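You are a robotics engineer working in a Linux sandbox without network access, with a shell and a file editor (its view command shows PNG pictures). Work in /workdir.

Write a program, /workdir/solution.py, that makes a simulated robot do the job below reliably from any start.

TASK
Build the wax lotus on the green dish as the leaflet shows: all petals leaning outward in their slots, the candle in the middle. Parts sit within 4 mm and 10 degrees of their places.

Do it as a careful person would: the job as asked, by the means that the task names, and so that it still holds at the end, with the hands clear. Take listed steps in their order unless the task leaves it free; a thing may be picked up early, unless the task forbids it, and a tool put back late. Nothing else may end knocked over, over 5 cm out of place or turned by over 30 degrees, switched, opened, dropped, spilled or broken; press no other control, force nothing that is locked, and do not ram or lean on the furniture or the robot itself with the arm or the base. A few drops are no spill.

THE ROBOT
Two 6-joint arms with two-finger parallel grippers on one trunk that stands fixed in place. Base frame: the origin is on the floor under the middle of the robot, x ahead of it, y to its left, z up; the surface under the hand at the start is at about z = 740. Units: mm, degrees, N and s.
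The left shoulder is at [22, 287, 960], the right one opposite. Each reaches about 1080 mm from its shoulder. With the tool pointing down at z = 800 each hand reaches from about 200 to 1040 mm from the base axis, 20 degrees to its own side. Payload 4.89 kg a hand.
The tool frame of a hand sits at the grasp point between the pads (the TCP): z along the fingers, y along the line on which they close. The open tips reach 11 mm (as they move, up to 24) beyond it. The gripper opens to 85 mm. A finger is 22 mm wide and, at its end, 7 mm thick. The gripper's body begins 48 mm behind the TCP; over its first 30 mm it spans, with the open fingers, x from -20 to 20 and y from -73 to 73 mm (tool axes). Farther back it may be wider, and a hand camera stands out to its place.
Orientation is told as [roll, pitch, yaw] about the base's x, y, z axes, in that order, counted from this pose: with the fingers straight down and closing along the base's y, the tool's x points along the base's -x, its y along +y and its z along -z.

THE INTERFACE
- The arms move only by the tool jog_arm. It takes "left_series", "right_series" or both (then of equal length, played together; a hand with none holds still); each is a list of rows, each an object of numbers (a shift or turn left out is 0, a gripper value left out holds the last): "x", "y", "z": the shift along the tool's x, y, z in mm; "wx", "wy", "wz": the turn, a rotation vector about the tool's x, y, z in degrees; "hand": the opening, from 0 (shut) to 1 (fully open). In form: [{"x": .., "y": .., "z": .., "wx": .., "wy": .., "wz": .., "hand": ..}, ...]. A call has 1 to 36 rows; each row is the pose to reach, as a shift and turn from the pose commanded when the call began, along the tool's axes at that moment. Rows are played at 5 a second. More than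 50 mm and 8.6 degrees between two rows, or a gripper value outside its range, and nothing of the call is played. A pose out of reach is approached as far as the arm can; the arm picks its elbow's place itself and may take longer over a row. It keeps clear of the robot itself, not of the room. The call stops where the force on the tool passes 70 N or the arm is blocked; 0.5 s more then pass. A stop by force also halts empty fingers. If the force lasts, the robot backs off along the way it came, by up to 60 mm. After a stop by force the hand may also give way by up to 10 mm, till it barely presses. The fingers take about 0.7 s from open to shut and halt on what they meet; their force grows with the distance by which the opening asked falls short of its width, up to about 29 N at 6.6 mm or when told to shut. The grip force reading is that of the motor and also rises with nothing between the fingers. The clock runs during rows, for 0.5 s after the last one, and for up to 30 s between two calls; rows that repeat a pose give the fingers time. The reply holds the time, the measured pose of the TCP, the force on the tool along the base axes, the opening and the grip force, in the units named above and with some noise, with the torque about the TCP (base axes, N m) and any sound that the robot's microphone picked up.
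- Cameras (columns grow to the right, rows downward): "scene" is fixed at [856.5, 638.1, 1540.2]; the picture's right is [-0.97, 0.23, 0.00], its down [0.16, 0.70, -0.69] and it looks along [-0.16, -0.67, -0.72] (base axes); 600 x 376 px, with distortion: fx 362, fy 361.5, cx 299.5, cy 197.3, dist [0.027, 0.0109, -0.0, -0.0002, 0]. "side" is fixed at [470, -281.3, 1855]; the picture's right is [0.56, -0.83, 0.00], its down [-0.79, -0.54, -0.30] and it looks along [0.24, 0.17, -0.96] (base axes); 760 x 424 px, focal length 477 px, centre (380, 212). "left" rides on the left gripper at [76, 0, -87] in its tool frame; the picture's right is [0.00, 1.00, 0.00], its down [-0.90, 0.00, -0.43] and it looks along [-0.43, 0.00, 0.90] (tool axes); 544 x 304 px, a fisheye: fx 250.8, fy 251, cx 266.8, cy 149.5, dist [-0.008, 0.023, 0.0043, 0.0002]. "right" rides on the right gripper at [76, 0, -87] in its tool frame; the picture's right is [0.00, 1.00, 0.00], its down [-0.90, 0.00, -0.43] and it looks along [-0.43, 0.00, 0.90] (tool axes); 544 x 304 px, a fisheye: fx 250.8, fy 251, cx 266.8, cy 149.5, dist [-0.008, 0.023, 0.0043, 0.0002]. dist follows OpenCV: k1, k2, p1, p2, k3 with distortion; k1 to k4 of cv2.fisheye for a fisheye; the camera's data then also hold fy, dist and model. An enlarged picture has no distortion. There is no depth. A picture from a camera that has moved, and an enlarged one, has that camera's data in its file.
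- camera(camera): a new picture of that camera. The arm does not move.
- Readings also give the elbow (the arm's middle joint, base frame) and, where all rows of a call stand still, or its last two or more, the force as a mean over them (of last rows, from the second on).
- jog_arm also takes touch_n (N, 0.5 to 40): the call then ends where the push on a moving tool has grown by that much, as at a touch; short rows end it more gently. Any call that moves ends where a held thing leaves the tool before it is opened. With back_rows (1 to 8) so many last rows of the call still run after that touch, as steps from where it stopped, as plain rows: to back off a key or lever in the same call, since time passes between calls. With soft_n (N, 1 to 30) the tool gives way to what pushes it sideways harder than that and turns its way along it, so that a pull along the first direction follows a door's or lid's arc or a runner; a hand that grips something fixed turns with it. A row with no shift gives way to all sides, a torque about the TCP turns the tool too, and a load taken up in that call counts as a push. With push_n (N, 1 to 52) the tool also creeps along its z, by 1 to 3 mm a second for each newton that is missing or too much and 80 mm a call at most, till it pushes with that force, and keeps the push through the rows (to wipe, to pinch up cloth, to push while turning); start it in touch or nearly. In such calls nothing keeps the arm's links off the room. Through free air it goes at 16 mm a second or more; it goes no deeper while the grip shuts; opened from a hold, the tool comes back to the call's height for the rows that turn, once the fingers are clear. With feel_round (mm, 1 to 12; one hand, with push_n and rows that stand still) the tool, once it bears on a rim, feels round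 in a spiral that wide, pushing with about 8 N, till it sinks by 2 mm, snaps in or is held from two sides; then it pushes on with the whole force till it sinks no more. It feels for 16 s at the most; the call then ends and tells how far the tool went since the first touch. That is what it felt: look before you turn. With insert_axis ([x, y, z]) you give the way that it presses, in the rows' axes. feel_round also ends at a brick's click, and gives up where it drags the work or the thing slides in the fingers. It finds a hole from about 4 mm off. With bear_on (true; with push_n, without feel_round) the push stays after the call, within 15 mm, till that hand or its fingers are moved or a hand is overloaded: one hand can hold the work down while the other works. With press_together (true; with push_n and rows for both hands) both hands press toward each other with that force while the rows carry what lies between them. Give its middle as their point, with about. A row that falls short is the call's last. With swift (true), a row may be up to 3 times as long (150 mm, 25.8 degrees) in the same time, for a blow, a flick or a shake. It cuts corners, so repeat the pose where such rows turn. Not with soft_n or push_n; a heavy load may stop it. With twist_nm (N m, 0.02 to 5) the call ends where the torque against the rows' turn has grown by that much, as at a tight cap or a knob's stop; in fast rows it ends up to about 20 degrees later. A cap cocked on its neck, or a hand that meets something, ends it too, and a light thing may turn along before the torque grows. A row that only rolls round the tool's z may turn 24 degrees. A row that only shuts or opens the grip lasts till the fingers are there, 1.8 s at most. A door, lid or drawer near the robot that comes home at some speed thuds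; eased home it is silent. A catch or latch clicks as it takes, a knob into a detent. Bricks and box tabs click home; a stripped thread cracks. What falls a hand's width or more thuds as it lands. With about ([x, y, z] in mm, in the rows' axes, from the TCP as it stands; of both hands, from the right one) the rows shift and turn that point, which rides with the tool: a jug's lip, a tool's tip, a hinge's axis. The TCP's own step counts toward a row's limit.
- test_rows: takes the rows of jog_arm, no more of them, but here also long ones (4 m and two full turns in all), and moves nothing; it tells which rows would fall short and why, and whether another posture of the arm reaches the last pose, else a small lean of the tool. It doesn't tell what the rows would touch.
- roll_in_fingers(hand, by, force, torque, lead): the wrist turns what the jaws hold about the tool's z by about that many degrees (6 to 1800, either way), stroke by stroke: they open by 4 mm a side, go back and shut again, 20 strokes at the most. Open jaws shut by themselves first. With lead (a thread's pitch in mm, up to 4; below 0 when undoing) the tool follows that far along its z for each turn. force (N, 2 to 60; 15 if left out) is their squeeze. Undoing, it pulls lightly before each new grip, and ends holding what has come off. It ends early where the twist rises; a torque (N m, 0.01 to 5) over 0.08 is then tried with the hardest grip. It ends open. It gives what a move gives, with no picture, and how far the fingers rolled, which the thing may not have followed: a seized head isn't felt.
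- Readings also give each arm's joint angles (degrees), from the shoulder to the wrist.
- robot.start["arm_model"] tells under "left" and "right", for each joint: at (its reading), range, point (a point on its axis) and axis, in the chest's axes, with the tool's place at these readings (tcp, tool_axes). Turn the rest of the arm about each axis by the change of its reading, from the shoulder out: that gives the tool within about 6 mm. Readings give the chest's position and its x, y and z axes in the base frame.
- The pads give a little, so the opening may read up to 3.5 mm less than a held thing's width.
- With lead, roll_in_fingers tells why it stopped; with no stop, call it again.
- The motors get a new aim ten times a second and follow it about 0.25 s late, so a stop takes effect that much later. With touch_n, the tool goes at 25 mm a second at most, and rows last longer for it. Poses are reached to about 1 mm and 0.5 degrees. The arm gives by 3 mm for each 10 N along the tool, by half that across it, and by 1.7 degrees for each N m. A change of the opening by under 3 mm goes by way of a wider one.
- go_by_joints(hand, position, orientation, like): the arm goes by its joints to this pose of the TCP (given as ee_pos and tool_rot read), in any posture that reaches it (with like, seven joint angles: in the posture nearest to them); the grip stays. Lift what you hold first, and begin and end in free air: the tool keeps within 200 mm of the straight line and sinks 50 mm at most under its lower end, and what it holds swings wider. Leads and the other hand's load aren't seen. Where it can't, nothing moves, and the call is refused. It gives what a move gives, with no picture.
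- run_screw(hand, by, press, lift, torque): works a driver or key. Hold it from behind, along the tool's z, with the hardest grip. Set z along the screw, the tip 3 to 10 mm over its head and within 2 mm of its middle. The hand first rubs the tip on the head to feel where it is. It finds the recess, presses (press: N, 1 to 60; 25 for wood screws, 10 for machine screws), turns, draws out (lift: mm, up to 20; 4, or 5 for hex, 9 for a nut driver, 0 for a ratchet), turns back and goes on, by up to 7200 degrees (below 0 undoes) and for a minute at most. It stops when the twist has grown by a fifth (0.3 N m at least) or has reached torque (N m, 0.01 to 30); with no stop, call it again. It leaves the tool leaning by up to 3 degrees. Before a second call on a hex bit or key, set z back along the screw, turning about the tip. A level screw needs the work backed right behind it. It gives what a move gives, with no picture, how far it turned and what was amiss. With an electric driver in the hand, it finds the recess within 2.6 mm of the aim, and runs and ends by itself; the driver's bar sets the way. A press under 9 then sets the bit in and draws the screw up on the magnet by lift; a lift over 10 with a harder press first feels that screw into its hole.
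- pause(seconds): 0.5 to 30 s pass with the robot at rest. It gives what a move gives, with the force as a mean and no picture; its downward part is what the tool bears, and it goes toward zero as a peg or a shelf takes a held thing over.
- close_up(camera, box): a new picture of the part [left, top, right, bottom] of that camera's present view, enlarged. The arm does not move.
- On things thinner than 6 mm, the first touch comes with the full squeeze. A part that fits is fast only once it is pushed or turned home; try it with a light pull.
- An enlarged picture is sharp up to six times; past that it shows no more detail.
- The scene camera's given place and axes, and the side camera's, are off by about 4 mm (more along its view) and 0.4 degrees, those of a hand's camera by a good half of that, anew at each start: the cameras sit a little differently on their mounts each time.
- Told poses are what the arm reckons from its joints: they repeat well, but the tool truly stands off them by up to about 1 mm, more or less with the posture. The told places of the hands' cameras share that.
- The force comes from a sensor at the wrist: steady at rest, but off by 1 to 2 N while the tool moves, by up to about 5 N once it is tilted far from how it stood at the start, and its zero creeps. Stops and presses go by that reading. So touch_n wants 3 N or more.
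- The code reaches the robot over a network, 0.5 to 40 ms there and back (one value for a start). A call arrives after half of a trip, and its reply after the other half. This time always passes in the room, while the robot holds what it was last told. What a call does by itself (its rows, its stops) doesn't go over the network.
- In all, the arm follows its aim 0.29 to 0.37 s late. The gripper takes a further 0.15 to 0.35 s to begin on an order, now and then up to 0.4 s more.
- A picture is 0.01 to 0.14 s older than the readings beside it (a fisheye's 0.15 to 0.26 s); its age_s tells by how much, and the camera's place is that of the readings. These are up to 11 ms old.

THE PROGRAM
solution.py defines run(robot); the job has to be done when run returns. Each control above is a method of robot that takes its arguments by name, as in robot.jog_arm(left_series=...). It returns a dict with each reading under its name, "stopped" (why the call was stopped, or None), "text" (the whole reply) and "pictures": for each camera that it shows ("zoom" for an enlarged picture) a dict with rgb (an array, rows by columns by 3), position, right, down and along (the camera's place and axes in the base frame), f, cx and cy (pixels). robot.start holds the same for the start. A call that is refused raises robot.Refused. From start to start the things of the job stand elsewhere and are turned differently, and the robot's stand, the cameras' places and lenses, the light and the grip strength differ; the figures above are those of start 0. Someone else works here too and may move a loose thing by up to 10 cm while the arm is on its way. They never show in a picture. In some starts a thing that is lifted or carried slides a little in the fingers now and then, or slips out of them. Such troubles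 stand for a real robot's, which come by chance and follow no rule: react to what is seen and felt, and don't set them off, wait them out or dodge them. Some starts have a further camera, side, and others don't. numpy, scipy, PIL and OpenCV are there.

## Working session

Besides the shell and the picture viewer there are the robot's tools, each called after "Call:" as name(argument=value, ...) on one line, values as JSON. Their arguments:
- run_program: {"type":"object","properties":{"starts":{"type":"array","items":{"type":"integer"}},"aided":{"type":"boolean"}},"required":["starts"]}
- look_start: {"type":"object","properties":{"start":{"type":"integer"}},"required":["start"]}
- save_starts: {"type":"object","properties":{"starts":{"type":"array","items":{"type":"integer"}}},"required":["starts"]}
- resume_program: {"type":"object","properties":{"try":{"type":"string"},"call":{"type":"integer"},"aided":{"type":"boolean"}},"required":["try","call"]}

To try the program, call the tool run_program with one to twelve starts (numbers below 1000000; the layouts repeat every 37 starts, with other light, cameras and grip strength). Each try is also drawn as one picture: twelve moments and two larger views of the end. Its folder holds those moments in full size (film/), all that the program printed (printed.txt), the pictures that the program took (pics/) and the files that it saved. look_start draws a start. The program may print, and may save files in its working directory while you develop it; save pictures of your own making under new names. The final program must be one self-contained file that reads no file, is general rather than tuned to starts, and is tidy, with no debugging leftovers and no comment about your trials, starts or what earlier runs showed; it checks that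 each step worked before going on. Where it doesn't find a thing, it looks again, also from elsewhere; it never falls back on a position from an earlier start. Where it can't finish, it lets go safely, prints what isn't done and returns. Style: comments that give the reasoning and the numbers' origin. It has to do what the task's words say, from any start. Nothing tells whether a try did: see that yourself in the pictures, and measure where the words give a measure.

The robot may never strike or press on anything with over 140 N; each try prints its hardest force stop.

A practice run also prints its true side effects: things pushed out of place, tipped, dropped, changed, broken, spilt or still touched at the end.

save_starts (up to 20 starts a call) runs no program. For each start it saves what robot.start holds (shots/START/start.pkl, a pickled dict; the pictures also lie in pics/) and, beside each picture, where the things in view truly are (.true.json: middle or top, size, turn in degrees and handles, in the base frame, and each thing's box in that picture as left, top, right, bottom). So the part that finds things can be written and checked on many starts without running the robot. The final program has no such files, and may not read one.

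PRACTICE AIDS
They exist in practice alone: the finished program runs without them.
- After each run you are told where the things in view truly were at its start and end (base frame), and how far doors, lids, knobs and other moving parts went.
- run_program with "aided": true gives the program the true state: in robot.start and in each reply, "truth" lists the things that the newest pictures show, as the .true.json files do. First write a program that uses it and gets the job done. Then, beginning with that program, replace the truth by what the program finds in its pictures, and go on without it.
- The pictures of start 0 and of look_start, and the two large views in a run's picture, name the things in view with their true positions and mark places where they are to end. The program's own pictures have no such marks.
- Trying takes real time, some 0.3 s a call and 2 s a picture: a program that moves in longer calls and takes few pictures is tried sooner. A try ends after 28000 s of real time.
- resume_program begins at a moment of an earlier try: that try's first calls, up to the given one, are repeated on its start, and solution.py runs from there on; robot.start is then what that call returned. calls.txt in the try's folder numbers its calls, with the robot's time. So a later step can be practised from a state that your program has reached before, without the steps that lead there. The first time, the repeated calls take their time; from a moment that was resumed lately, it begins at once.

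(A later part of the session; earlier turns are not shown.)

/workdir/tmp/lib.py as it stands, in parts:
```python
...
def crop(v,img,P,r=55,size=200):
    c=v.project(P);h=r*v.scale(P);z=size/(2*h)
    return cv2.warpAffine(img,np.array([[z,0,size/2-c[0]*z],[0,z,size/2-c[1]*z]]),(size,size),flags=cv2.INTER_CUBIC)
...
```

View /workdir/runs/022_start33/film.png

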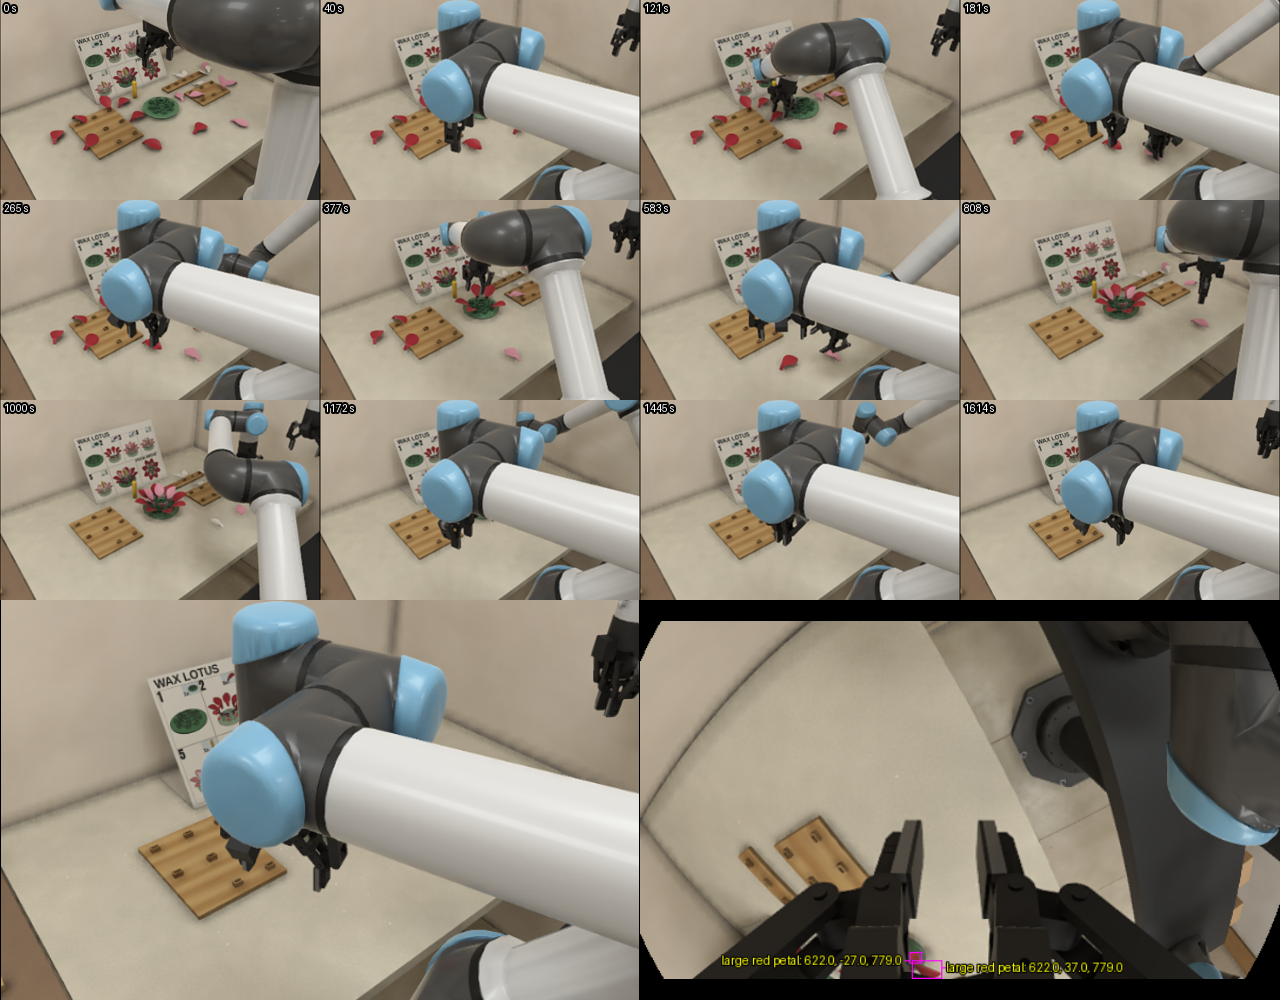

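```bash
cd /workdir && cat > tmp/ends.py <<'EOF'
import sys, glob, os
from PIL import Image, ImageDraw
runs = sys.argv[1:]
S = 330
sheet = Image.new('RGB', (S*4, S*((len(runs)+1)//2)))
for k, r in enumerate(runs):
    fs = sorted(glob.glob(f'/workdir/runs/{r}/pics/*zoom*.png'), key=lambda f: int(os.path.basename(f).split('_')[0]))
    for j, f in enumerate((fs[-3], fs[-1])):
        im = Image.open(f).convert('RGB'); w, h = im.size
        m = int(min(w, h) * 0.05)
        im = im.crop((m, m, w-m, h-m)).resize((S, S), Image.LANCZOS)
        ImageDraw.Draw(im).text((3, 3), r, fill=(0, 0, 255))
        sheet.paste(im, ((k % 2) * 2 * S + j * S, k // 2 * S))
sheet.save('/workdir/tmp/o.png')
EOF
ls runs/022_start28/pics | tail -5; python tmp/ends.py 022_start{28,29,30,31,32,33}; for s in 28 29 30 31 32 33; do echo == $s; grep -E "##" runs/022_start$s/log.txt | grep -v "in place" | cut -c1-110; done
```

```text
843_zoom.png
845_zoom.json
845_zoom.png
847_zoom.json
847_zoom.png
== 28
    80   153 c47 ## found {'red': 8, 'pink': 6, 'white': 5, 'candle': 1}
    80   156 c47 ## laying a white part down elsewhere
   145   238 c68 ## laying a candle part down elsewhere
   560   848 c263 ## laying a red part down elsewhere
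   587   873 c273 ## trouble: the red part has left the fingers
   604   897 c281 ## laying a red part down elsewhere
  1610  2351 c787 ## the lotus is built
== 29
    79   163 c47 ## found {'red': 8, 'pink': 6, 'white': 5, 'candle': 1}
    79   170 c47 ## laying a pink part down elsewhere
   311   501 c153 ## trouble: the red part has left the fingers
   537   833 c260 ## pushing a red part into the open
   906  1421 c442 ## laying a pink part down elsewhere
  1271  1885 c623 ## trouble: the white part is not seen in the hand
  1365  2009 c674 ## pushing a white part into the open
  1453  2113 c722 ## found {'red': 0, 'pink': 0, 'white': 1, 'candle': 1}
  1453  2114 c722 ## pushing a white part into the open
  1599  2309 c803 ## the lotus is built
== 30
    78   172 c47 ## found {'red': 8, 'pink': 6, 'white': 5, 'candle': 1}
    78   173 c47 ## laying a pink part down elsewhere
   154   253 c68 ## laying a white part down elsewhere
   197   308 c90 ## laying a white part down elsewhere
   253   388 c118 ## laying a candle part down elsewhere
   298   442 c139 ## pushing a white part into the open
   330   485 c155 ## laying a white part down elsewhere
   380   544 c177 ## laying a white part down elsewhere
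  1352  1905 c674 ## laying a white part down elsewhere
  1368  1919 c679 ## trouble: the white part is not where it was
  1382  1937 c686 ## laying a white part down elsewhere
  1606  2240 c812 ## the lotus is built
== 31
    79   158 c47 ## found {'red': 8, 'pink': 6, 'white': 5, 'candle': 1}
    79   158 c47 ## laying a candle part down elsewhere
   135   228 c67 ## laying a pink part down elsewhere
  1286  1894 c659 ## laying a white part down elsewhere
  1466  2121 c751 ## the lotus is built
== 32
    80   159 c47 ## found {'red': 8, 'pink': 6, 'white': 5, 'candle': 1}
    80   160 c47 ## laying a white part down elsewhere
   379   588 c192 ## trouble: the grasp on the red part failed
  1218  1841 c617 ## pushing a white part into the open
  1255  1884 c634 ## pushing a white part into the open
  1480  2184 c754 ## the lotus is built
== 33
    79   185 c47 ## found {'red': 8, 'pink': 6, 'white': 5, 'candle': 1}
   150   279 c71 ## laying a pink part down elsewhere
   430   697 c206 ## laying a red part down elsewhere
   528   825 c250 ## laying a red part down elsewhere
   894  1408 c437 ## laying a white part down elsewhere
   941  1457 c459 ## laying a pink part down elsewhere
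  1436  2137 c705 ## laying a white part down elsewhere
  1609  2358 c792 ## the lotus is built
```

View /workdir/tmp/o.png

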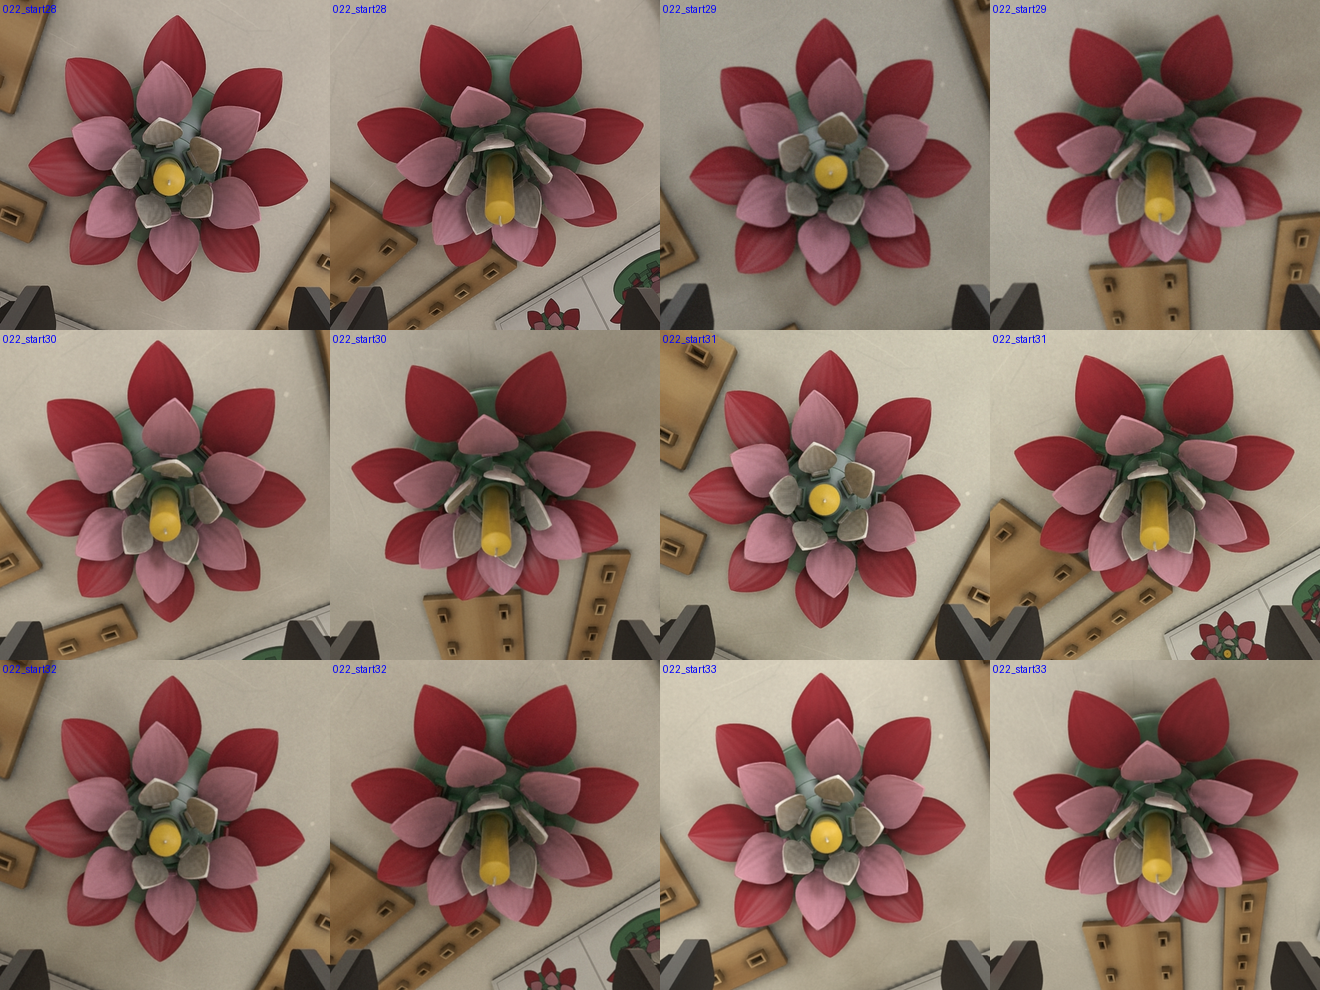

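```bash
cd /workdir && cat src/debug.py | head -80; python tmp/ep.py 022_start29 all 1150 1600 | cut -c1-200
```

```text
import resource, pickle, time, traceback, builtins, os
import ctypes; LIBC = ctypes.CDLL(None)
LOG, T0, JOB = [], time.time(), []
np.set_printoptions(precision=1, suppress=True, linewidth=200)
def _f(x): return f'{x:.2f}' if isinstance(x, (float, np.floating)) else str(x)
def note(*a):
    LIBC.malloc_trim(0)
    t = max(h.reply['t'] for h in JOB[0].hands) if JOB else 0
    with open('log.txt', 'a') as f: f.write(f'{t:6.0f} {time.time() - T0:5.0f} c{CALLS[0]} ' + ' '.join(map(_f, a)) + '\n')
def print(*a):
    note('##', *a)
    if str(a[0]).startswith(('not done','the lotus')): builtins.print(*a)
def snap(tag, found, before):
    d = before.pose.inv() @ found.pose
    ids = [v.id for v in found.views]
    note(tag, found.kind, 'q', found.quality, 'views', ids, 'moved', d.p, turn_of(d.R), 'up', found.pose.R[2] * 10, 'low', found.lowest - TABLE)
    dump(('fit', tag, found.kind, found.colour, (found.pose.R, found.pose.p), (before.pose.R, before.pose.p), found.quality, ids, [v.pose.p for v in found.views]))
def blame(e):
    if not isinstance(e, Trouble): note('TRACE', traceback.format_exc()); builtins.print('TRACE', traceback.format_exc()[-400:])
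def dump(entry):
    with open('log.pkl', 'ab') as f: pickle.dump(entry, f)
_zoom, _init, _run, CALLS = Job.zoom, Job.__init__, run, [0]
def zoom(self, hand, box):
    v = _zoom(self, hand, box); v.id = len(LOG); LOG.append(0)
    pic = {k: x for k, x in v.picture.items() if k != 'rgb'}
    dump(('view', v.id, hand.side, cv2.imencode('.png', v.picture['rgb'])[1], pic, hand.table, (hand.mount.R, hand.mount.p), hand.offset,
          [(h.pose.R, h.pose.p, h.width) for h in self.hands], [(t.kind, t.pose.R, t.pose.p, t.slot, len(t.shape.vertices)) for t in self.things], self.borders))
    return v
def init(self, robot):
    _init(self, robot); JOB[:] = [self]
Job.zoom, Job.__init__ = zoom, init
class Counted:
    def __init__(self, robot): self._r = robot
    def __getattr__(self, name):
        x = getattr(self._r, name)
        if name not in ('jog_arm', 'close_up', 'camera', 'pause'): return x
        def call(**k):
            CALLS[0] += 1; r = x(**k)
            if r.get('stopped') and 'touch_n' not in k: note('STOP', r['stopped'][:200])
            extra = [l for l in r['text'].split('\n') if any(w in l for w in ('sound', 'hear', 'thud', 'click', 'crack'))]
            if extra: note('SOUND', extra)
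            return r
        return call
def run(robot):
    if 'LIMIT' in globals():
        _set = Job.build_in
        def limited(self, part):
            if len(self.built()) >= LIMIT: raise SystemError('limit')
            _set(self, part)
        Job.build_in = limited
    try: _run(Counted(robot))
    except Exception: builtins.print(traceback.format_exc()[-900:]); note(traceback.format_exc())
    builtins.print('built', len(JOB[0].built()), 'real', round(time.time() - T0), 'cpu', round(time.process_time()), 'MB', resource.getrusage(resource.RUSAGE_SELF).ru_maxrss // 1024)
def resume(blob):
    import base64
    S = pickle.loads(base64.b64decode(blob))
    def first_look(self):
        for h in self.hands:
            h.table, m, h.offset = S[h.side]; h.mount = Pose(*m); h.read(h.reply); h.aim = h.pose; h.opening = h.width
        self.borders = S['borders']
        for k, R, p, slot, n in S['things']:
            shape = None
            if k == 'green': shape = dish_shape()
            if k == 'paper': shape = Shape(8., hull([[x - 32, y, z] for y in (-213, 213) for x, z in ((0, 0), (138, 284), (145, 284), (145, 0))]))
            if k == 'wood':
                shape = [s for r in RACKS for s in [rack_shape(*r)] if len(s.vertices) == n][0]; self.rack_places[shape] = p
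            t = Thing(k, Pose(R, p), shape); t.slot = slot; self.things.append(t)
            if k == 'green': self.dish = t
            if k == 'paper': self.leaflet = t
        self.inspect(); self.search(self.dish.pose.p)
    Job.first_look = first_look
```

```bash
cd /workdir && cat src/plan.py
```

```text
# ---------------------------------------------------------------- grasps, and the room that they need
FLIP = Pose(rot_z(180))                 # the same grasp with the camera on the other side
SINK = {'red': 11.4, 'pink': 11.4, 'white': 11.4, 'candle': 18.3}    # how deep a part goes into its slot
MAX_TILT = 58.                          # beyond that the hand camera nears the table
CRUISE = TABLE + 115                    # clears the standing candle and the flower, both 97 mm high
LIFT = UP * (CRUISE - TABLE)
HOVER = 120.                            # from this far back the camera sees past the fingers
MEETING = np.array([-200., 0, 165])     # from the dish to where the two hands meet, clear of the red petals
EAVES = 150.                            # red petals reach 115 mm from the dish's middle; beyond this, fingers pass them
PUSH = 40.                              # that much of a push makes room for a finger
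UPRIGHT_REACH = 890.                    # from the shoulder; 30 mm less than an upright tool gets on the table
SETTING = ('edges', 'tip', 'top')       # the grasps that leave the tab free
NEVER = math.inf


def by_cost(option):
    return option[0]


class Grasp:
    """The tool's pose in a part's frame, the part's width there, and a cost that grows with the risk.

    play is the gap between each open finger and the part; settled is the pose once the pads have squared it."""

    def __init__(self, kind, name, pose, width, play, cost=0., settled=None):
        self.kind, self.name, self.pose, self.width, self.play, self.cost = kind, name, pose, width, play, cost
        self.settled, self.opening = settled or pose, round(width + 2 * play)
        self.release = round(width + (4.4 if name == 'edges' else 8))      # there is little room in the flower

    def both_ways(self):
        flipped = Grasp(self.kind, self.name, self.pose @ FLIP, self.width, self.play, self.cost, self.settled @ FLIP)
        return self, flipped

    def fits(self):
        """Whether the fingers meet the part only where they are meant to. A cupped blade fills no flat gap."""
        width = self.opening - 3 if self.name in ('tip', 'side') else self.width + 1
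        cloud = SHAPES[self.kind].cloud
        return min(box_gap(self.settled.inv()(cloud), *hand_boxes(width)),
                   box_gap(self.pose.inv()(cloud), *hand_boxes(self.opening - 1))) > -0.1


def fan(kind, name, spot, closing, first, angles, width, plays, cost, depths, offsets=(0,), slants=(0,)):
    """Grasps on one spot. The tool comes along `first`, turned about the closing line by each angle;
    the spot lies `depth` behind the finger tips and `offset` off the pads' middle."""
    closing = unit(closing)
    for a, depth, offset, slant in itertools.product(angles, depths, offsets, slants):
        z = turn(closing * a) @ unit(first)
        R = np.c_[cross(closing, z), closing, z]
        on_pad = [offset, 0, tip_reach(width) - depth]
        pose, settled = (Pose(axes, spot - axes @ on_pad) for axes in (R @ rot_x(slant), R))
        hold = min(depth, 11 - abs(offset))             # the spot's distance from the pad's border
        risk = max(0, 7 - hold) ** 2 / 12 + abs(offset) / 40 + abs(slant) * width / 300
        for play in plays:
            yield Grasp(kind, name, pose, width, play, cost + risk + max(0, 3.5 - play) / 2, settled)


@functools.lru_cache(maxsize=None)
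def grasps_of(kind):
    """All grasps on a part. The candle is taken by its top. A petal is taken across its blade's edges, across its
    collar or flat on it, flat on the blade's tip or side, or from end to end; the less sure a hold, the more it costs.
    """
    X, Y, around = np.eye(3)[0], np.eye(3)[1], range(-180, 180, 10)
    if kind == 'candle':
        top, width = UP * (CANDLE_HEIGHT - 12), 2 * CANDLE_RADIUS
        return [grasp for bearing in range(0, 360, 15)
                for grasp in fan(kind, 'top', top, rot_z(bearing) @ X, -UP, range(0, 91, 15), width, (7, 3), 0, (8,))]
    width, length = 2 * BLADES[kind][0], BLADES[kind][1]
    rim, collar = blade_surface(kind, 0.5, 1.)[0] * [0, 1, 1], 16.5 * UP
    spine, normal = blade_surface(kind, 1 - 9 / length, 0.)
    # Across a cupped blade the pads stand some 5 mm apart.
    # A white petal's edges lie only 7 mm over the table, and it rolls out from under a finger that stands higher.
    depths, slants = ((6.2, 8), (0,)) if kind == 'white' else ((3.5, 5.5, 8), (0, -7, 7))
    found = [*fan(kind, 'edges', rim, X, -UP, around, width, (4.5, 2), 0, depths, (-6, 0, 6), slants),
             *fan(kind, 'collar', collar, X, -UP, around, 15., (3.5, 1.5), 0.3, (2.5, 4.5, 7), (-7.5, -4, 0, 4, 7.5),
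                  (0, -9, 9, -20, 20)),
             *fan(kind, 'flat', collar - 2 * UP, Y, UP, range(-120, 121, 15), 6.8, (4.5, 2), 1, (4, 7), (-6, 0, 6)),
             *fan(kind, 'tip', spine + normal, normal, cross(X, normal), range(-30, 31, 15), 5., (9,), 0.5, (9,))]
    # From the tab's end to the tip is 68 to 82 mm, which the fingers just span.
    tip = blade_surface(kind, 1., 0.)[0]
    span = np.ptp(SHAPES[kind].vertices @ unit(tip))
    middle = tip / 2 + unit(tip) * (np.linalg.norm(tip) - span) / 2 + 0.5 * RESTING[kind]
    play = min(4.5, 42.5 - span / 2)
    found += fan(kind, 'ends', middle, tip, cross(tip, X), around, span, (play,), 1, (1.6, 2.2, 5), (-5, 0, 5))
    for side in (1, -1):
        (edge, inner), normal = blade_surface(kind, 0.5, np.array([side, side * (1 - 20 / width)]))
        closing = cross(inner - edge, cross(X, normal[0]))
        found += fan(kind, 'side', (edge + inner) / 2, closing, inner - edge, range(-45, 46, 15), 3.5, (6,), 2, (5,))
    return found


@functools.lru_cache(maxsize=None)
def hand_wires(opening, shut):
    """Points along the edges of the fingers' boxes."""
    steps = np.linspace(-1, 1, 9)
    cube = np.array([np.roll([a, b, t], k) for k in range(3) for a in (-1, 1) for b in (-1, 1) for t in steps])
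    middles, halves = hand_boxes(opening, shut)
    return (middles[:10, None] + halves[:10, None] * cube).reshape(-1, 3)


def gap_between(a, b):
    """The least gap between the fingers of two hands that hold one part by these grasps."""
    return min(box_gap((v.settled.inv() @ u.settled)(hand_wires(u.opening, u.width)), *hand_boxes(v.opening, v.width))
               for u, v in ((a, b), (b, a)))


def tightness(gap, enough):
    """A cost for a narrow gap: none from `enough` on, 3 at a touch."""
    return 3 * max(0., 1 - gap / enough) ** 2


def tilt_of(pose):
    return math.degrees(math.acos(max(-1., min(1., -pose.R[2, 2]))))


def finger_tips(pose, opening, shut=None):
    """The height of the fingers' lowest point."""
    middles, halves = (boxes[:8] for boxes in hand_boxes(opening, shut))
    return (middles @ pose.R[2] - halves @ abs(pose.R[2])).min() + pose.p[2]


def tips_at(R, point):
    """The pose with these axes at which the shut fingers end over a point, and reach down to its height."""
    pose = Pose(R, point).backed(tip_reach(0))
    return pose.shifted(UP * (point[2] - finger_tips(pose, 0)))


def dish_shape():
    posts = [block(*SLOT_OUT, -12, 0, pose=slot) for kind in RINGS for slot in slots_of(kind)]
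    tiers = [lathe((DISH_RADIUS, 0), (DISH_RADIUS, 11.5), (60, 13)), lathe((47, 0), (47, 21)), lathe((32, 0), (32, 29)),
             lathe((SOCKET_OUT, 0), (SOCKET_OUT, SOCKET_TOP))]
    return Shape(2.5, *tiers, *posts)


def mouths_of(kind, dish):
    """The slots for a kind of part, in the base frame."""
    return [dish @ mouth for mouth in (slots_of(kind) if kind in RINGS else [Pose(p=UP * SOCKET_TOP)])]


def seated(kind, mouth):
    """A part's pose in its slot. The slot's play lets a petal lean outward by 5 degrees."""
    return mouth @ (Pose(rot_x(-5), [0, -0.5, 0]) if kind in RINGS else Pose()).shifted(-SINK[kind] * UP)


def in_place(part, pose):
    """Whether a part stands at a pose, within the task's 4 mm and 10 degrees less a margin. A candle may be spun."""
    off, turned = part.pose.gap(pose)
    off = min(off, np.linalg.norm(part.middle - part.at(pose).middle))      # in the flower the tab is often hidden
    return off < 3.5 and (turned if part.kind in RINGS else angle(part.pose.R[:, 2], pose.R[:, 2])) < 9


class Room:
    """The table, the walls and the given things, for measuring the free space around a hand or an arm."""

    def __init__(self, things, borders):
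        self.points = np.concatenate([thing.cloud for thing in things] + [np.zeros((1, 3))])
        self.tree, self.coarse = (cKDTree(points, balanced_tree=False) for points in (self.points, self.points[::7]))
        self.borders = borders

    def finger_gap(self, pose, opening, shut=None):
        gap = min(10., 8 * (finger_tips(pose, opening, shut) - TABLE))    # a touch on the table does no harm
        if gap > 0:
            middles, halves = (boxes[:8] for boxes in hand_boxes(opening, shut))
            span = (abs(middles) + halves).max(0) + 6
            near = self.tree.query_ball_point(pose([0, 0, -6]), math.hypot(span[1], 32), return_sorted=False)
            near = (self.points[near] - pose.p) @ pose.R
            gap = min(gap, box_gap(near[(abs(near) < span).all(1)], middles, halves))
        return gap

    def hand_gap(self, pose, opening):
        """The gap around the gripper's body, by its boxes; they fit more closely than its balls."""
        middles, halves = (boxes[8:] for boxes in hand_boxes(opening))
        near = self.coarse.data[self.coarse.query_ball_point(pose([0, 0, -100]), 125, return_sorted=False)]
        lowest = (middles @ pose.R[2] - halves @ abs(pose.R[2])).min() + pose.p[2]
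        return min(lowest - TABLE, box_gap((near - pose.p) @ pose.R, middles, halves) - 1)

    def body_gap(self, balls, first=0):
        """The gap from balls to the walls and, for those from `first` on, to the table and the things."""
        x, y, z, r = balls.T
        # The neighbour's table on the left holds only low things, so the arm may reach over it a little.
        walls = np.minimum.reduce([self.borders[1] - x, y - self.borders[2], self.borders[3] + 130 - y]) - r
        things = np.minimum(z[first:] - TABLE, self.coarse.query(balls[first:, :3], distance_upper_bound=95)[0] - 1)
        return min(walls.min(), (things - r[first:]).min())

    def part_gap(self, points, most=40):
        return min(self.tree.query(points, distance_upper_bound=most)[0].min(), most)

    def nearness(self, points, reach):
        """From 0, where nothing is within reach of the points, to 1, where all of them touch something."""
        return 1 - np.minimum(self.tree.query(points, distance_upper_bound=reach)[0], reach).mean() / reach


def covered(part, things):
    """Whether another part is in the way of lifting this one straight up. Racks, dish and leaflet overhang nothing."""
    others = [thing for thing in things if thing.kind in COUNTS and math.dist(thing.middle, part.middle) < 150]
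    column = (part.cloud[::3] + UP * np.arange(8, 70, 4)[:, None, None]).reshape(-1, 3)
    return Room([thing for thing in others if thing is not part], None).part_gap(column, 2) < 1.3


# ---------------------------------------------------------------- choosing how to move a part
class Planner:
    """Rates the ways to pick one part up, to pass it to the other hand and to set it into a free slot."""

    def __init__(self, job, part, more=()):
        self.job, self.part, self.kind = job, part, part.kind
        others = [thing for thing in job.things if thing is not part] + list(more)
        self.room = Room(others, job.borders)
        self.parked = {hand: hand.other.balls(hand.other.home) for hand in job.hands}
        # Where a part has fallen into the flower, the fingers have to count on the other petals' play.
        self.give = 3.5 * (bool(job.built()) and job.in_flower(part))
        self.out = self.way_out(job.built() + list(more))
        self.hindrance = 5 * covered(part.at(part.pose.shifted(self.out)), others)
        self.slots, self.slot_costs, self.crowdings = [], {}, {}
        for index, mouth in job.free_slots(self.kind):
            shape = part.at(seated(self.kind, mouth)).cloud
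            loose = Room([thing for thing in job.loose() if thing is not part], job.borders).part_gap(shape)
            spins = range(0, 360, 90) if self.kind == 'candle' else (0,)
            self.slots += [(2 * tightness(loose, 30), index, spin, mouth) for spin in spins if loose > 2]

    def way_out(self, petals):
        """The shortest shift, 2 mm off the table, that takes the part out from under these petals; else none."""
        part, few, best = self.part, self.part.cloud[::3], np.zeros(3)
        if part.slot is None and covered(part, petals):
            wedged, longest = self.room.nearness(few, 2.5), 90
            for bearing in range(0, 360, 15):
                for length in range(6, longest, 6):
                    shift = rot_z(bearing) @ [length, 0, 2]
                    if self.room.nearness(few + shift, 2.5) > wedged + 0.002:
                        break
                    # The last step is a margin for the errors of both poses.
                    if not covered(part.at(part.pose.shifted(shift * (1 - 6 / length))), petals):
                        best, longest = shift, length
                        break
        return best

    def stance(self, hand, opening, *poses, other=None):
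        """The cost of standing at the first pose and passing the rest, with the other arm at home or as given."""
        gap = 99.
        for pose in (poses[0], *map(hand.eased, poses[1:])):
            balls = arm_balls(hand, pose, opening)
            if balls is None:
                return NEVER
            apart = ball_gap(balls, self.parked[hand]) - 15 if other is None else ball_gap(balls, other)
            around = self.room.body_gap(balls)
            if around < 15:
                around = min(self.room.body_gap(balls, len(hand_balls(opening))), self.room.hand_gap(pose, opening))
            gap = min(gap, around, apart)
        return tightness(gap, 15) if gap > 0 else NEVER

    def crowding(self, grasp):
        """What it costs that the fingers have little room at this grasp, or that a like one has failed."""
        if grasp not in self.crowdings:
            pose, cost = self.part.pose @ grasp.pose, NEVER
            gap = self.room.finger_gap(pose, grasp.opening, grasp.width)
            way = [self.out / 2, self.out] * bool(self.out.any()) + [self.out + 15 * UP, self.out + 35 * UP]
            after = (self.room.finger_gap(pose.shifted(shift), grasp.width) for shift in way)
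            if gap > 0.3 - self.give and all(room > -self.give for room in after) and grasp.fits:
                alike = lambda other: np.linalg.norm(pose.p - other.p) < 10 and angle(pose.R[:, 2], other.R[:, 2]) < 20
                cost = tightness(gap, 5) + 2 * sum(map(alike, self.job.failed))
            self.crowdings[grasp] = cost
        return self.crowdings[grasp]

    def picks(self, hands, names=None):
        """The ways to pick the part up, as (least cost of this and all later ones, cost, hand, grasp)."""
        grasps = grasps_of(self.kind)
        tilts = np.degrees(np.arccos(np.clip([-self.part.pose.R[2] @ grasp.pose.R[:, 2] for grasp in grasps], -1, 1)))
        queue = sorted((grasp.cost + (tilt / 35) ** 2, k, False) for k, (grasp, tilt) in enumerate(zip(grasps, tilts))
                       if tilt < MAX_TILT and (names is None or grasp.name in names))
        while queue and queue[0][0] < 10:
            bound, k, rated = heapq.heappop(queue)
            if not rated:
                heapq.heappush(queue, (bound + self.crowding(grasps[k]), k, True))
                continue
            for hand, way in itertools.product(hands, grasps[k].both_ways):
                pose = self.part.pose @ way.pose
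                stance = self.stance(hand, way.opening, pose, pose.backed(HOVER), pose.shifted(self.out + LIFT))
                if stance < NEVER:
                    yield bound, bound + stance + abs(hand.roll(pose) - hand.roll(hand.aim)) / 500, hand, way

    def best_pick(self, hands):
        best = (NEVER, None, None)
        for bound, *option in self.picks(hands):
            if bound > best[0]:
                break
            best = min(best, tuple(option), key=by_cost)
        return best

    def best_slot(self, hand, grasp):
        """For a part held so: the least cost of setting it in, with the slot's index and the part's spin in it."""
        if (hand, grasp) not in self.slot_costs:
            best, tilt = (NEVER, None, None), tilt_of(grasp.settled)
            # The camera sees a petal's tab only from its inner side, or from 24 degrees or more beside it.
            eye = grasp.settled(CAMERA.p)
            blind = eye[1] > 0 if grasp.name == 'edges' else 2 * (abs(eye[0]) < 0.43 * eye[2]) * (self.kind in RINGS)
            for cost, index, spin, mouth in self.slots if tilt < MAX_TILT and grasp.name in SETTING else ():
                cost += (tilt / 35) ** 2 + 2 * blind
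                pose = mouth @ Pose(rot_z(spin), -SINK[self.kind] * UP) @ grasp.settled
                if cost < best[0]:
                    # The neighbours have play in their slots, so an opening finger may push them a little.
                    gap = min(self.room.finger_gap(pose, grasp.release, grasp.width) + 1.5,
                              *(self.room.finger_gap(pose.shifted(UP * h), grasp.width) for h in (8, 20)))
                    cost += tightness(gap, 4) if gap > -0.3 else NEVER
                if cost < best[0]:
                    cost += self.stance(hand, grasp.release, pose, pose.backed(70), pose.shifted(UP * 100))
                    best = min(best, (cost, index, spin), key=by_cost)
            self.slot_costs[hand, grasp] = best
        return self.slot_costs[hand, grasp]

    def meeting_cost(self, giver, held, grasp, pose):
        """The cost of passing the part, which is at this pose, from the giver's grasp to the other hand's."""
        give, take = pose @ held.settled, pose @ grasp.pose
        giving, taking = arm_balls(giver, give, held.opening), arm_balls(giver.other, take, grasp.opening)
        if giving is None or taking is None or ball_gap(giving, taking) < 0:
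            return NEVER
        return self.stance(giver, held.opening, give, give.backed(90), other=taking) / 2 + \
            self.stance(giver.other, grasp.opening, take, take.backed(HOVER), other=giving) / 2

    def best_meeting(self, giver, held):
        """The best hand-over of a part held so: its cost, the other hand's grasp and the part's pose.

        The two tools form a V over the table in front of the dish, each leaning to its own side."""
        options = []
        for grasp in grasps_of(self.kind):
            between = angle(grasp.pose.R[:, 2], held.settled.R[:, 2])
            if grasp.name in ('edges', 'tip') and grasp.cost < 0.6 and tilt_of(grasp.pose) < 45 and 60 < between < 150 \
                    and grasp.fits and (gap := gap_between(held, grasp)) > 3:
                cost = grasp.cost + ((between - 100) / 35) ** 2 + tightness(gap - 2, 6)
                options += [(cost + self.best_slot(giver.other, way)[0], way) for way in grasp.both_ways]
        best, place = (NEVER, None, None), self.job.dish.pose.p + MEETING
        # The two hands' bodies stand the same way to each other however the part is turned.
        body = lambda grasp: np.c_[grasp.settled(hand_balls(grasp.opening)[:, :3]), hand_balls(grasp.opening)[:, 3]]
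        options = [(cost, grasp) for cost, grasp in options if ball_gap(body(held), body(grasp)) > 1]
        for cost, grasp in sorted(options, key=by_cost)[:5]:
            a, b = held.settled.R[:, 2], grasp.pose.R[:, 2]
            across, up = unit(a - b) * giver.sign, -unit(a + b)
            for leaning in LEANINGS:
                extra = np.linalg.norm(leaning) / 50
                if cost + extra >= best[0]:
                    break
                R = turn(leaning) @ np.array([cross(across, up), across, up])
                pose = Pose(R, place - R @ self.part.shape.middle)
                best = min(best, (cost + extra + self.meeting_cost(giver, held, grasp, pose), grasp, pose),
                           key=by_cost)
        return best

    def best_plan(self, hands):
        """The best pick from which the part gets into a slot: (cost, hand, grasp). A hand-over costs 2.5 more."""
        best = (NEVER, None, None)
        for bound, cost, hand, grasp in self.picks(hands, SETTING):
            if bound > best[0]:
                break
            best = min(best, (cost + self.best_slot(hand, grasp)[0], hand, grasp), key=by_cost)
        # For a hand-over it matters how the tool stands to the part; of like grasps only the best is rated.
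        rated = []
        for bound, cost, hand, grasp in self.picks(hands) if self.kind in RINGS else ():
            if bound + 3.5 > best[0] or len(rated) > 30:
                break
            sort = (hand, grasp.name, *np.round(grasp.settled.R[:, 0], 2))
            if cost + 3.5 < best[0] and all(sort != other or cost < before - 1 for other, before in rated):
                rated.append((sort, cost))
                best = min(best, (cost + 2.5 + self.best_meeting(hand, grasp)[0], hand, grasp), key=by_cost)
        return best

    def pushes(self):
        """Ways to push the part: (cost, where the finger tips first touch it, direction, their heading, length)."""
        job, cloud, middle = self.job, self.part.cloud, self.part.middle
        few, wedged = cloud[::4], self.room.nearness(cloud[::4], 4)
        strays = [rack.pose.p - job.rack_places[rack.shape] for rack in job.racks()
                  if Room([rack], job.borders).part_gap(few) < 30]
        for bearing, length in itertools.product(range(0, 360, 10), (PUSH, PUSH / 2)):
            way, across = rot_z(bearing).T[:2]
            end = middle + way * length
            # The part should not run into things, and should end in the open and within an upright tool's reach.
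            steps = np.arange(8, length + 1, 8)
            cost = 60 * max(0, *(self.room.nearness(few + way * along, 4) - wedged for along in steps))
            cost += 10 * self.room.nearness(few + way * length, 30) + 5 * (inside(job.borders, end) < 85) + 25 / length
            cost += max(0, min(np.linalg.norm((end - hand.base)[:2]) for hand in job.hands) - UPRIGHT_REACH) / 12
            cost += max(0, EAVES - job.from_dish(end)) / 4 * bool(job.built())
            # It may take a rack along, too light to be felt, and that has to stay within the task's 50 mm.
            for stray in strays:
                cost += max(0, np.linalg.norm(stray + way * length) - max(42, np.linalg.norm(stray)))
            # The tips go just over the table or a rack's board; higher up they ride over a petal and pin it down.
            for height, aside, (heading, half) in itertools.product(TABLE + 1.4 + np.array([0, BOARD / 2, BOARD]),
                                                                    range(-20, 21, 4), ((0, 7), (90, 11))):
                ahead = cloud[(abs((cloud - middle) @ across - aside) < half - 2) & (cloud[:, 2] > height + 2.5)]
                if len(ahead):
                    first = ahead[np.argmin(ahead @ way)]
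                    point = np.r_[(middle + across * aside + way * ((first - middle) @ way))[:2], height]
                    tried = sum(1.5 * (way @ before > 0.85) + (abs(height - other[2]) < 1)
                                for other, before in job.pushed if np.linalg.norm(point - other) < 20)
                    risk = abs((first - middle) @ across) / 8 + abs(aside) / 20 + (11 - half) / 10 + tried + \
                        max(0, height - self.part.lowest) / 8 + tightness(ahead[:, 2].max() - height - 2.5, 6)
                    yield cost + risk, point, way, bearing + heading, length

    def best_push(self, hands):
        """For a part that the fingers cannot get around: a hand, a pose of its shut fingers
        beside the part, the shift with which they push it into the open, and where they meet it."""
        # The tool leans toward the robot for the sake of reach, and any way to get under the red petals.
        leans = [(0, 0), (180, 12), (180, 24)]
        if self.job.built() and self.job.from_dish(self.part.middle) < EAVES:
            leans += itertools.product(range(0, 360, 30), (20, 35, 50))
        leans = [(tilt / 15, turn(rot_z(bearing) @ [0, tilt, 0])) for bearing, tilt in leans]
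        # Fingers that lean far over the part would pin it down.
        options = [(cost + extra, lean, point, way, *rest) for cost, point, way, *rest in self.pushes()
                   for extra, lean in leans if lean[:, 2] @ way < 0.42]
        best, cloud = (NEVER, None, None, None, None), self.part.cloud
        for cost, lean, point, way, heading, length in sorted(options, key=by_cost):
            if cost >= best[0]:
                break
            # A quick test comes first: the fingers, 14 mm thick, around their middle line.
            spine = point + lean[:, 2] * np.c_[8:80:8]
            if self.room.part_gap(np.concatenate([spine + way * at for at in (-10, 0, length - 10)]), 5) < 5:
                continue
            axes = lean @ rot_z(heading) @ DOWN
            ready = lambda back, R=axes: tips_at(R, point - way * back)
            back = next((at for at in range(9, 30, 2) if box_gap(ready(at).inv()(cloud), *hand_boxes(0)) > 2), 0)
            # On their way the fingers may graze things, which are all loose.
            if not back or any(self.room.finger_gap(ready(at), 0) < -2 for at in range(back, 9 - int(length), -8)):
                continue
            shift = way * (length + back - 9)
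            for R, hand in itertools.product((axes, axes @ FLIP.R), hands):
                eased = max((hand.eased(ready(back, R).shifted(shift * t), point) for t in (0, 1)), key=tilt_of)
                pose = ready(back, eased.R)
                total = cost + angle(R[:, 2], pose.R[:, 2]) / 15 + abs(hand.roll(pose) - hand.roll(hand.aim)) / 300
                if total < best[0] and (gap := self.room.finger_gap(pose, 0)) > 0.5:
                    stance = self.stance(hand, 0, hand.eased(pose), pose.shifted(shift), pose.backed(HOVER))
                    best = min(best, (total + tightness(gap, 3) + stance, hand, pose, shift, point), key=by_cost)
        return best[1:]

    def best_spot(self, hand, held):
        """The tool pose that lays the part down on a free patch of the table, as nearly in its usual lie as may be."""
        job, rest = self.job, held.settled.R.T @ RESTING[self.kind]
        # The tool leans about its closing line only, so that no finger gets under the part.
        lean = math.degrees(math.atan2(rest[0], -rest[2])) if abs(rest[1]) < 0.8 else 0
        lay = rot_y(np.clip(lean, -45, 45) if abs(lean) < 125 else 0)
        spots = plan_grid(job.dish.pose.p - [80, 0, 0], 240, 480, 30, TABLE).reshape(-1, 3)
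        free = cKDTree(self.room.points[::5, :2]).query(spots[:, :2])[0]
        off_flower = np.linalg.norm(spots - job.dish.pose.p, axis=1) - 130
        free = np.minimum.reduce([free, off_flower, inside(job.borders, spots)])
        # Both arms turn most freely around the place where they meet.
        handy = (hand.aim.p + 2 * (job.dish.pose.p + MEETING)) / 3
        costs = np.linalg.norm((spots - handy)[:, :2], axis=1) / 150 + np.maximum(0, 110 - free) / 15
        best = (NEVER, None)
        for k, yaw in itertools.product(np.argsort(costs)[:25], range(0, 360, 45)):
            part = self.part.at(Pose(rot_z(yaw) @ DOWN @ lay) @ held.settled.inv())
            pose = part.pose @ held.settled
            low = min(part.lowest, finger_tips(pose, held.opening, held.width))
            pose = pose.shifted(spots[k] - [*part.middle[:2], low])
            cost = costs[k] + abs(hand.roll(pose) - hand.roll(hand.aim)) / 200
            if cost < best[0]:
                cost += self.stance(hand, held.opening, pose, pose.backed(HOVER), pose.shifted(LIFT))
                best = min(best, (cost, pose), key=by_cost)
        return best[1]


# Turns of the V that the two tools form at a hand-over, smallest first.
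LEANINGS = sorted(itertools.product((0, -15, 15, -30, 30), (0, -20, 20, -40), (0, -25, 25, -50, 50)),
                  key=np.linalg.norm)
```

```bash
cd /workdir && awk '$1>=1225 && $1<=1520' runs/022_start29/log.txt | cut -c1-170; echo; awk 'NR>1{d=$2-p; s=$1-q; if (d>45) print d, s, $0} {p=$2;q=$1}' runs/022_start33/log.txt | cut -c1-160
```

```text
  1225  1817 c599 down 0.00 0.00 3.39 0.00 [0.  1.3 1.8]
  1228  1825 c601 down 0.00 1.00 11.03 0.00 [0.  0.1 3.1]
  1228  1826 c602 dish [-0.3  0.1  0.2] 43 118
  1228  1826 c602 held white q 0.48 views [191] moved [-0.5 -0.1 -0.1] [-0.1  0.5 -0.1] up [-0.1 -0.  10. ] low 30.21
  1228  1826 c602 in [ -0.1   0.3 -10.9] [-0.1  0.4 -0. ]
  1232  1835 c605 seated white q 0.71 views [192] moved [-1.1  0.3  0.6] [-0.1  1.3 -0.6] up [-0.2 -0.9 10. ] low 29.91
  1232  1835 c605 ## white part 17 is in place
  1245  1850 c610 found white q 0.92 views [193, 194] moved [-0.2  0.6  0.1] [-0.3  0.5  2.7] up [-0.5 -9.8  1.8] low -0.83
  1245  1850 c610 settled 0.92 [-0.5 -9.8  1.8] -0.83
  1245  1850 c610 pick white [ 702.9 -441.4  744.4] right collar cost 5.82 tilt 6.25 theta 80.12
  1251  1855 c612 table -0.28
  1254  1858 c614 closed collar 0.64 15.20 15.00 [ 1.2 -0.1 -0.2]
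  1258  1864 c617 held white q 0.59 views [195] moved [  0.3 -14.7  -5.4] [ -4.9   5.5 -11. ] up [ 2.8 -9.5  1.1] low 125.45
  1258  1864 c617 slot None inf
  1258  1866 c617 meeting 0.61 tip 10.47
  1271  1885 c623 held white q 0.23 views [196, 197, 198] moved [ 0.9  1.2 -0.3] [-0.1  0.1  4. ] up [ 0.8 -6.   8. ] low 138.69
  1271  1885 c623 ## trouble: the white part is not seen in the hand
  1283  1899 c628 put down [386.1 -13.2 765.2] 5.85
  1302  1918 c637 searched [386.4 -20.7 755. ] {'red': 0, 'pink': 0, 'white': 2, 'candle': 1}
  1310  1927 c641 found white q 0.90 views [202, 203] moved [ 0.3  1.3 -0. ] [ 1.1 -0.1 -0.4] up [ 0.1 -9.8  2. ] low -1.34
  1310  1927 c641 settled 0.90 [ 0.  -9.8  1.8] -0.36
  1310  1927 c641 pick white [386.5  14.2 744.3] right edges cost 3.97 tilt 0.50 theta 80.00
  1315  1931 c643 table -0.15
  1318  1933 c645 closed edges 0.73 31.70 32.00 [0.9 0.1 0.5]
  1322  1939 c648 held white q 0.62 views [204] moved [-0.3  1.9 -2.9] [-0.8  0.2 -0.7] up [ 0.1 -9.9  1.7] low 112.90
  1322  1939 c648 slot None inf
  1322  1940 c648 meeting 1.55 tip 10.47
  1331  1954 c654 held white q 0.66 views [205, 206, 207] moved [-0.1 -2.1  0.8] [-0.   0.2 -0.6] up [ 0.1 -5.8  8.2] low 140.63
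  1338  1962 c657 closed tip 0.81 5.50 5.00 [ 0.6 -0.8  2.6]
  1342  1971 c661 held white q 0.62 views [208, 209] moved [-0.1  1.   0.2] [ 0.4  0.2 -0.1] up [ 0.  -5.7  8.2] low 140.71
  1346  1975 c662 slot 3 0.10
  1350  1983 c664 flower 72 171 0.88 [ 0.1 -0.1  0.1]
  1355  1990 c667 dish [0.3 0.  0.2] 90 163
  1355  1990 c667 held white q 0.53 views [211] moved [-0.1  0.2  0.2] [ 0.  -0.2  0. ] up [ 0.  0. 10.] low 66.48
  1355  1990 c667 aim [-0.9  0.7 25.3] [ 0.1 -0.1  0.2]
  1360  1998 c670 down 0.00 0.00 11.63 0.00 [0.5 0.5 2.3]
  1360  2000 c671 dish [ 0.2  0.1 -0.1] 74 153
  1360  2000 c671 held white q 0.40 views [212] moved [-0.5  0.1  0.6] [-0.4  0.1 -0.1] up [-0.  -0.1 10. ] low 30.08
  1360  2000 c671 in [ -0.1  -0.5 -11.3] [-0.2  0.2 -0.3]
  1365  2008 c674 seated white q 0.69 views [213] moved [-0.  -0.   0.5] [ 0.  -0.7  0.3] up [ 0.1 -0.9 10. ] low 29.83
  1365  2008 c674 ## white part 18 is in place
  1365  2009 c674 ## pushing a white part into the open
  1376  2020 c679 found white q 0.96 views [214, 215] moved [ 0.1  0.9 -0.1] [1.2 0.1 1.4] up [ 0.1 -9.8  1.9] low 10.21
  1376  2020 c679 settled 0.96 [ 0.1 -9.8  1.9] 10.21
  1380  2024 c681 push [ 786.7 -262.2  754.8] [ 755.3 -254.2  777.4] [48.  0.  0.]
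  1387  2030 c683 pushed -0.40 [ 0.5 -0.3  0. ] [ 803.7 -254.2  777.5]
  1400  2046 c690 rack 0.02 [ 1.8 -0.8 -0. ]
  1400  2046 c690 searched [ 810.7 -262.2  755. ] {'red': 0, 'pink': 0, 'white': 1, 'candle': 1}
  1413  2063 c696 flower 200 446 0.80 [-0.1 -0.  -0.3]
  1413  2063 c696 seated red q 0.90 views [219, 220, 221] moved [ 0.6  0.2 -0.5] [ 0.9 -0.3  0.4] up [ 0.  -0.7 10. ] low 12.96
  1413  2063 c696 seated red q 0.92 views [219, 220, 221] moved [0.2 0.1 0. ] [0.8 0.4 0.4] up [-0.1 -0.7 10. ] low 13.45
  1413  2063 c696 seated red q 0.88 views [219, 220, 221] moved [ 1.2 -0.3  0.5] [ 0.3 -1.1 -0. ] up [ 0.2 -0.8 10. ] low 13.84
  1413  2063 c696 seated red q 0.93 views [219, 220, 221] moved [-1.4 -1.   1. ] [-0.4  2.1  0.4] up [-0.4 -0.9  9.9] low 14.33
  1413  2063 c696 seated red q 0.95 views [219, 220, 221] moved [-0.3  0.3 -0.1] [1.2 0.8 0.8] up [-0.2 -0.7 10. ] low 13.28
  1413  2063 c696 seated red q 0.94 views [219, 220, 221] moved [-1.  -1.4  1.2] [-0.7  1.8  0.2] up [-0.3 -1.   9.9] low 14.53
  1413  2063 c696 seated red q 0.95 views [219, 220, 221] moved [ 0.7 -1.1  1.1] [-0.6 -0.7 -0.3] up [ 0.1 -1.  10. ] low 14.57
  1413  2063 c696 seated pink q 0.93 views [219, 220, 221] moved [-0.6  0.4  0.6] [ 0.5  0.1 -0. ] up [-0.  -0.8 10. ] low 22.05
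  1413  2063 c696 seated pink q 0.89 views [219, 220, 221] moved [-0.1  0.5  0.4] [ 0.9 -0.1 -0. ] up [ 0.  -0.7 10. ] low 21.76
  1413  2063 c696 seated pink q 0.92 views [219, 220, 221] moved [0.2 0.2 0.5] [0.5 0.  0.5] up [-0.  -0.8 10. ] low 21.97
  1413  2063 c696 seated pink q 0.94 views [219, 220, 221] moved [-0.4  0.5  0.7] [0.6 0.2 0.1] up [-0.  -0.8 10. ] low 22.07
  1413  2064 c696 seated pink q 0.93 views [219, 220, 221] moved [-0.1  0.4  0.3] [ 0.6 -0.3 -0.2] up [ 0.1 -0.8 10. ] low 21.64
  1413  2064 c696 seated pink q 0.92 views [219, 220, 221] moved [-0.2  0.7  0.3] [ 1.   0.1 -0.6] up [-0.  -0.7 10. ] low 21.67
  1413  2064 c696 seated white q 0.75 views [219, 220, 221] moved [0.9 0.7 0.3] [ 0.7 -0.5  0.1] up [ 0.1 -0.7 10. ] low 29.65
  1413  2064 c696 seated white q 0.76 views [219, 220, 221] moved [-0.4  1.1  0.4] [ 1.3  0.3 -0.4] up [-0.1 -0.6 10. ] low 29.70
  1413  2064 c696 seated red q 0.92 views [219, 220, 221] moved [0.5 0.2 0.4] [ 1.1 -0.4 -0. ] up [ 0.1 -0.7 10. ] low 13.78
  1413  2064 c696 seated white q 0.89 views [219, 220, 221] moved [0.2 1.  0.2] [ 1.3 -0.4 -1.5] up [ 0.1 -0.6 10. ] low 29.53
  1413  2064 c696 seated white q 0.76 views [219, 220, 221] moved [-0.1  0.4  0.2] [ 0.2 -0.2 -0.2] up [ 0.  -0.8 10. ] low 29.63
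  1453  2113 c722 ## found {'red': 0, 'pink': 0, 'white': 1, 'candle': 1}
  1453  2114 c722 ## pushing a white part into the open
  1464  2125 c726 found white q 0.88 views [234, 235] moved [ 1.3 -2.3  0.6] [-1.8 -1.2 -1.2] up [ 0.5 -9.8  1.7] low 12.07
  1464  2125 c726 settled 0.88 [ 0.5 -9.8  1.7] 12.07
  1468  2128 c728 push [ 833.6 -260.3  756.4] [ 856.6 -300.3  777.4] [-8.9 24.4  0. ]
  1473  2133 c730 pushed 0.84 [ 0.6 -0.4  0.6] [ 849.  -276.3  778.3]
  1485  2145 c737 rack 0.74 [-1.   2.9 -0. ]
  1485  2146 c737 searched [ 829.1 -248.1  755. ] {'red': 0, 'pink': 0, 'white': 1, 'candle': 1}
  1492  2154 c741 found white q 0.90 views [239, 240] moved [ 0.6 -0.8 -0.1] [-0.5 -0.9 -0.4] up [ 1.2 -9.8  1.8] low 11.13
  1492  2154 c741 settled 0.90 [ 1.2 -9.8  1.8] 11.13
  1492  2154 c741 pick white [ 831.9 -245.1  755.9] right edges cost 4.79 tilt 6.62 theta 80.00
  1499  2159 c744 closed edges 0.80 31.70 32.00 [ 0.3 -0.4  0.9]
  1503  2165 c747 held white q 0.81 views [241] moved [0.2 3.5 0.3] [1.8 0.3 4. ] up [ 0.5 -9.8  2. ] low 113.22
  1503  2165 c747 slot None inf
  1503  2165 c747 meeting 2.13 tip 10.47
  1516  2185 c754 held white q 0.76 views [242, 243, 244] moved [-0.8 -1.9  0.6] [-1.3  0.5  1.4] up [-0.6 -5.7  8.2] low 137.02

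62 38     58    91 c34 calibrated left [700.5   5.1 740.1] -0.22 [-0.9  0.7  0.7] [-0.1  0.1 -0.1] 1827 2064
94 21     79   185 c47 ## found {'red': 8, 'pink': 6, 'white': 5, 'candle': 1}
80 5    718  1148 c347 dish [ 0.7 -0.  -0.4] 185 293
```

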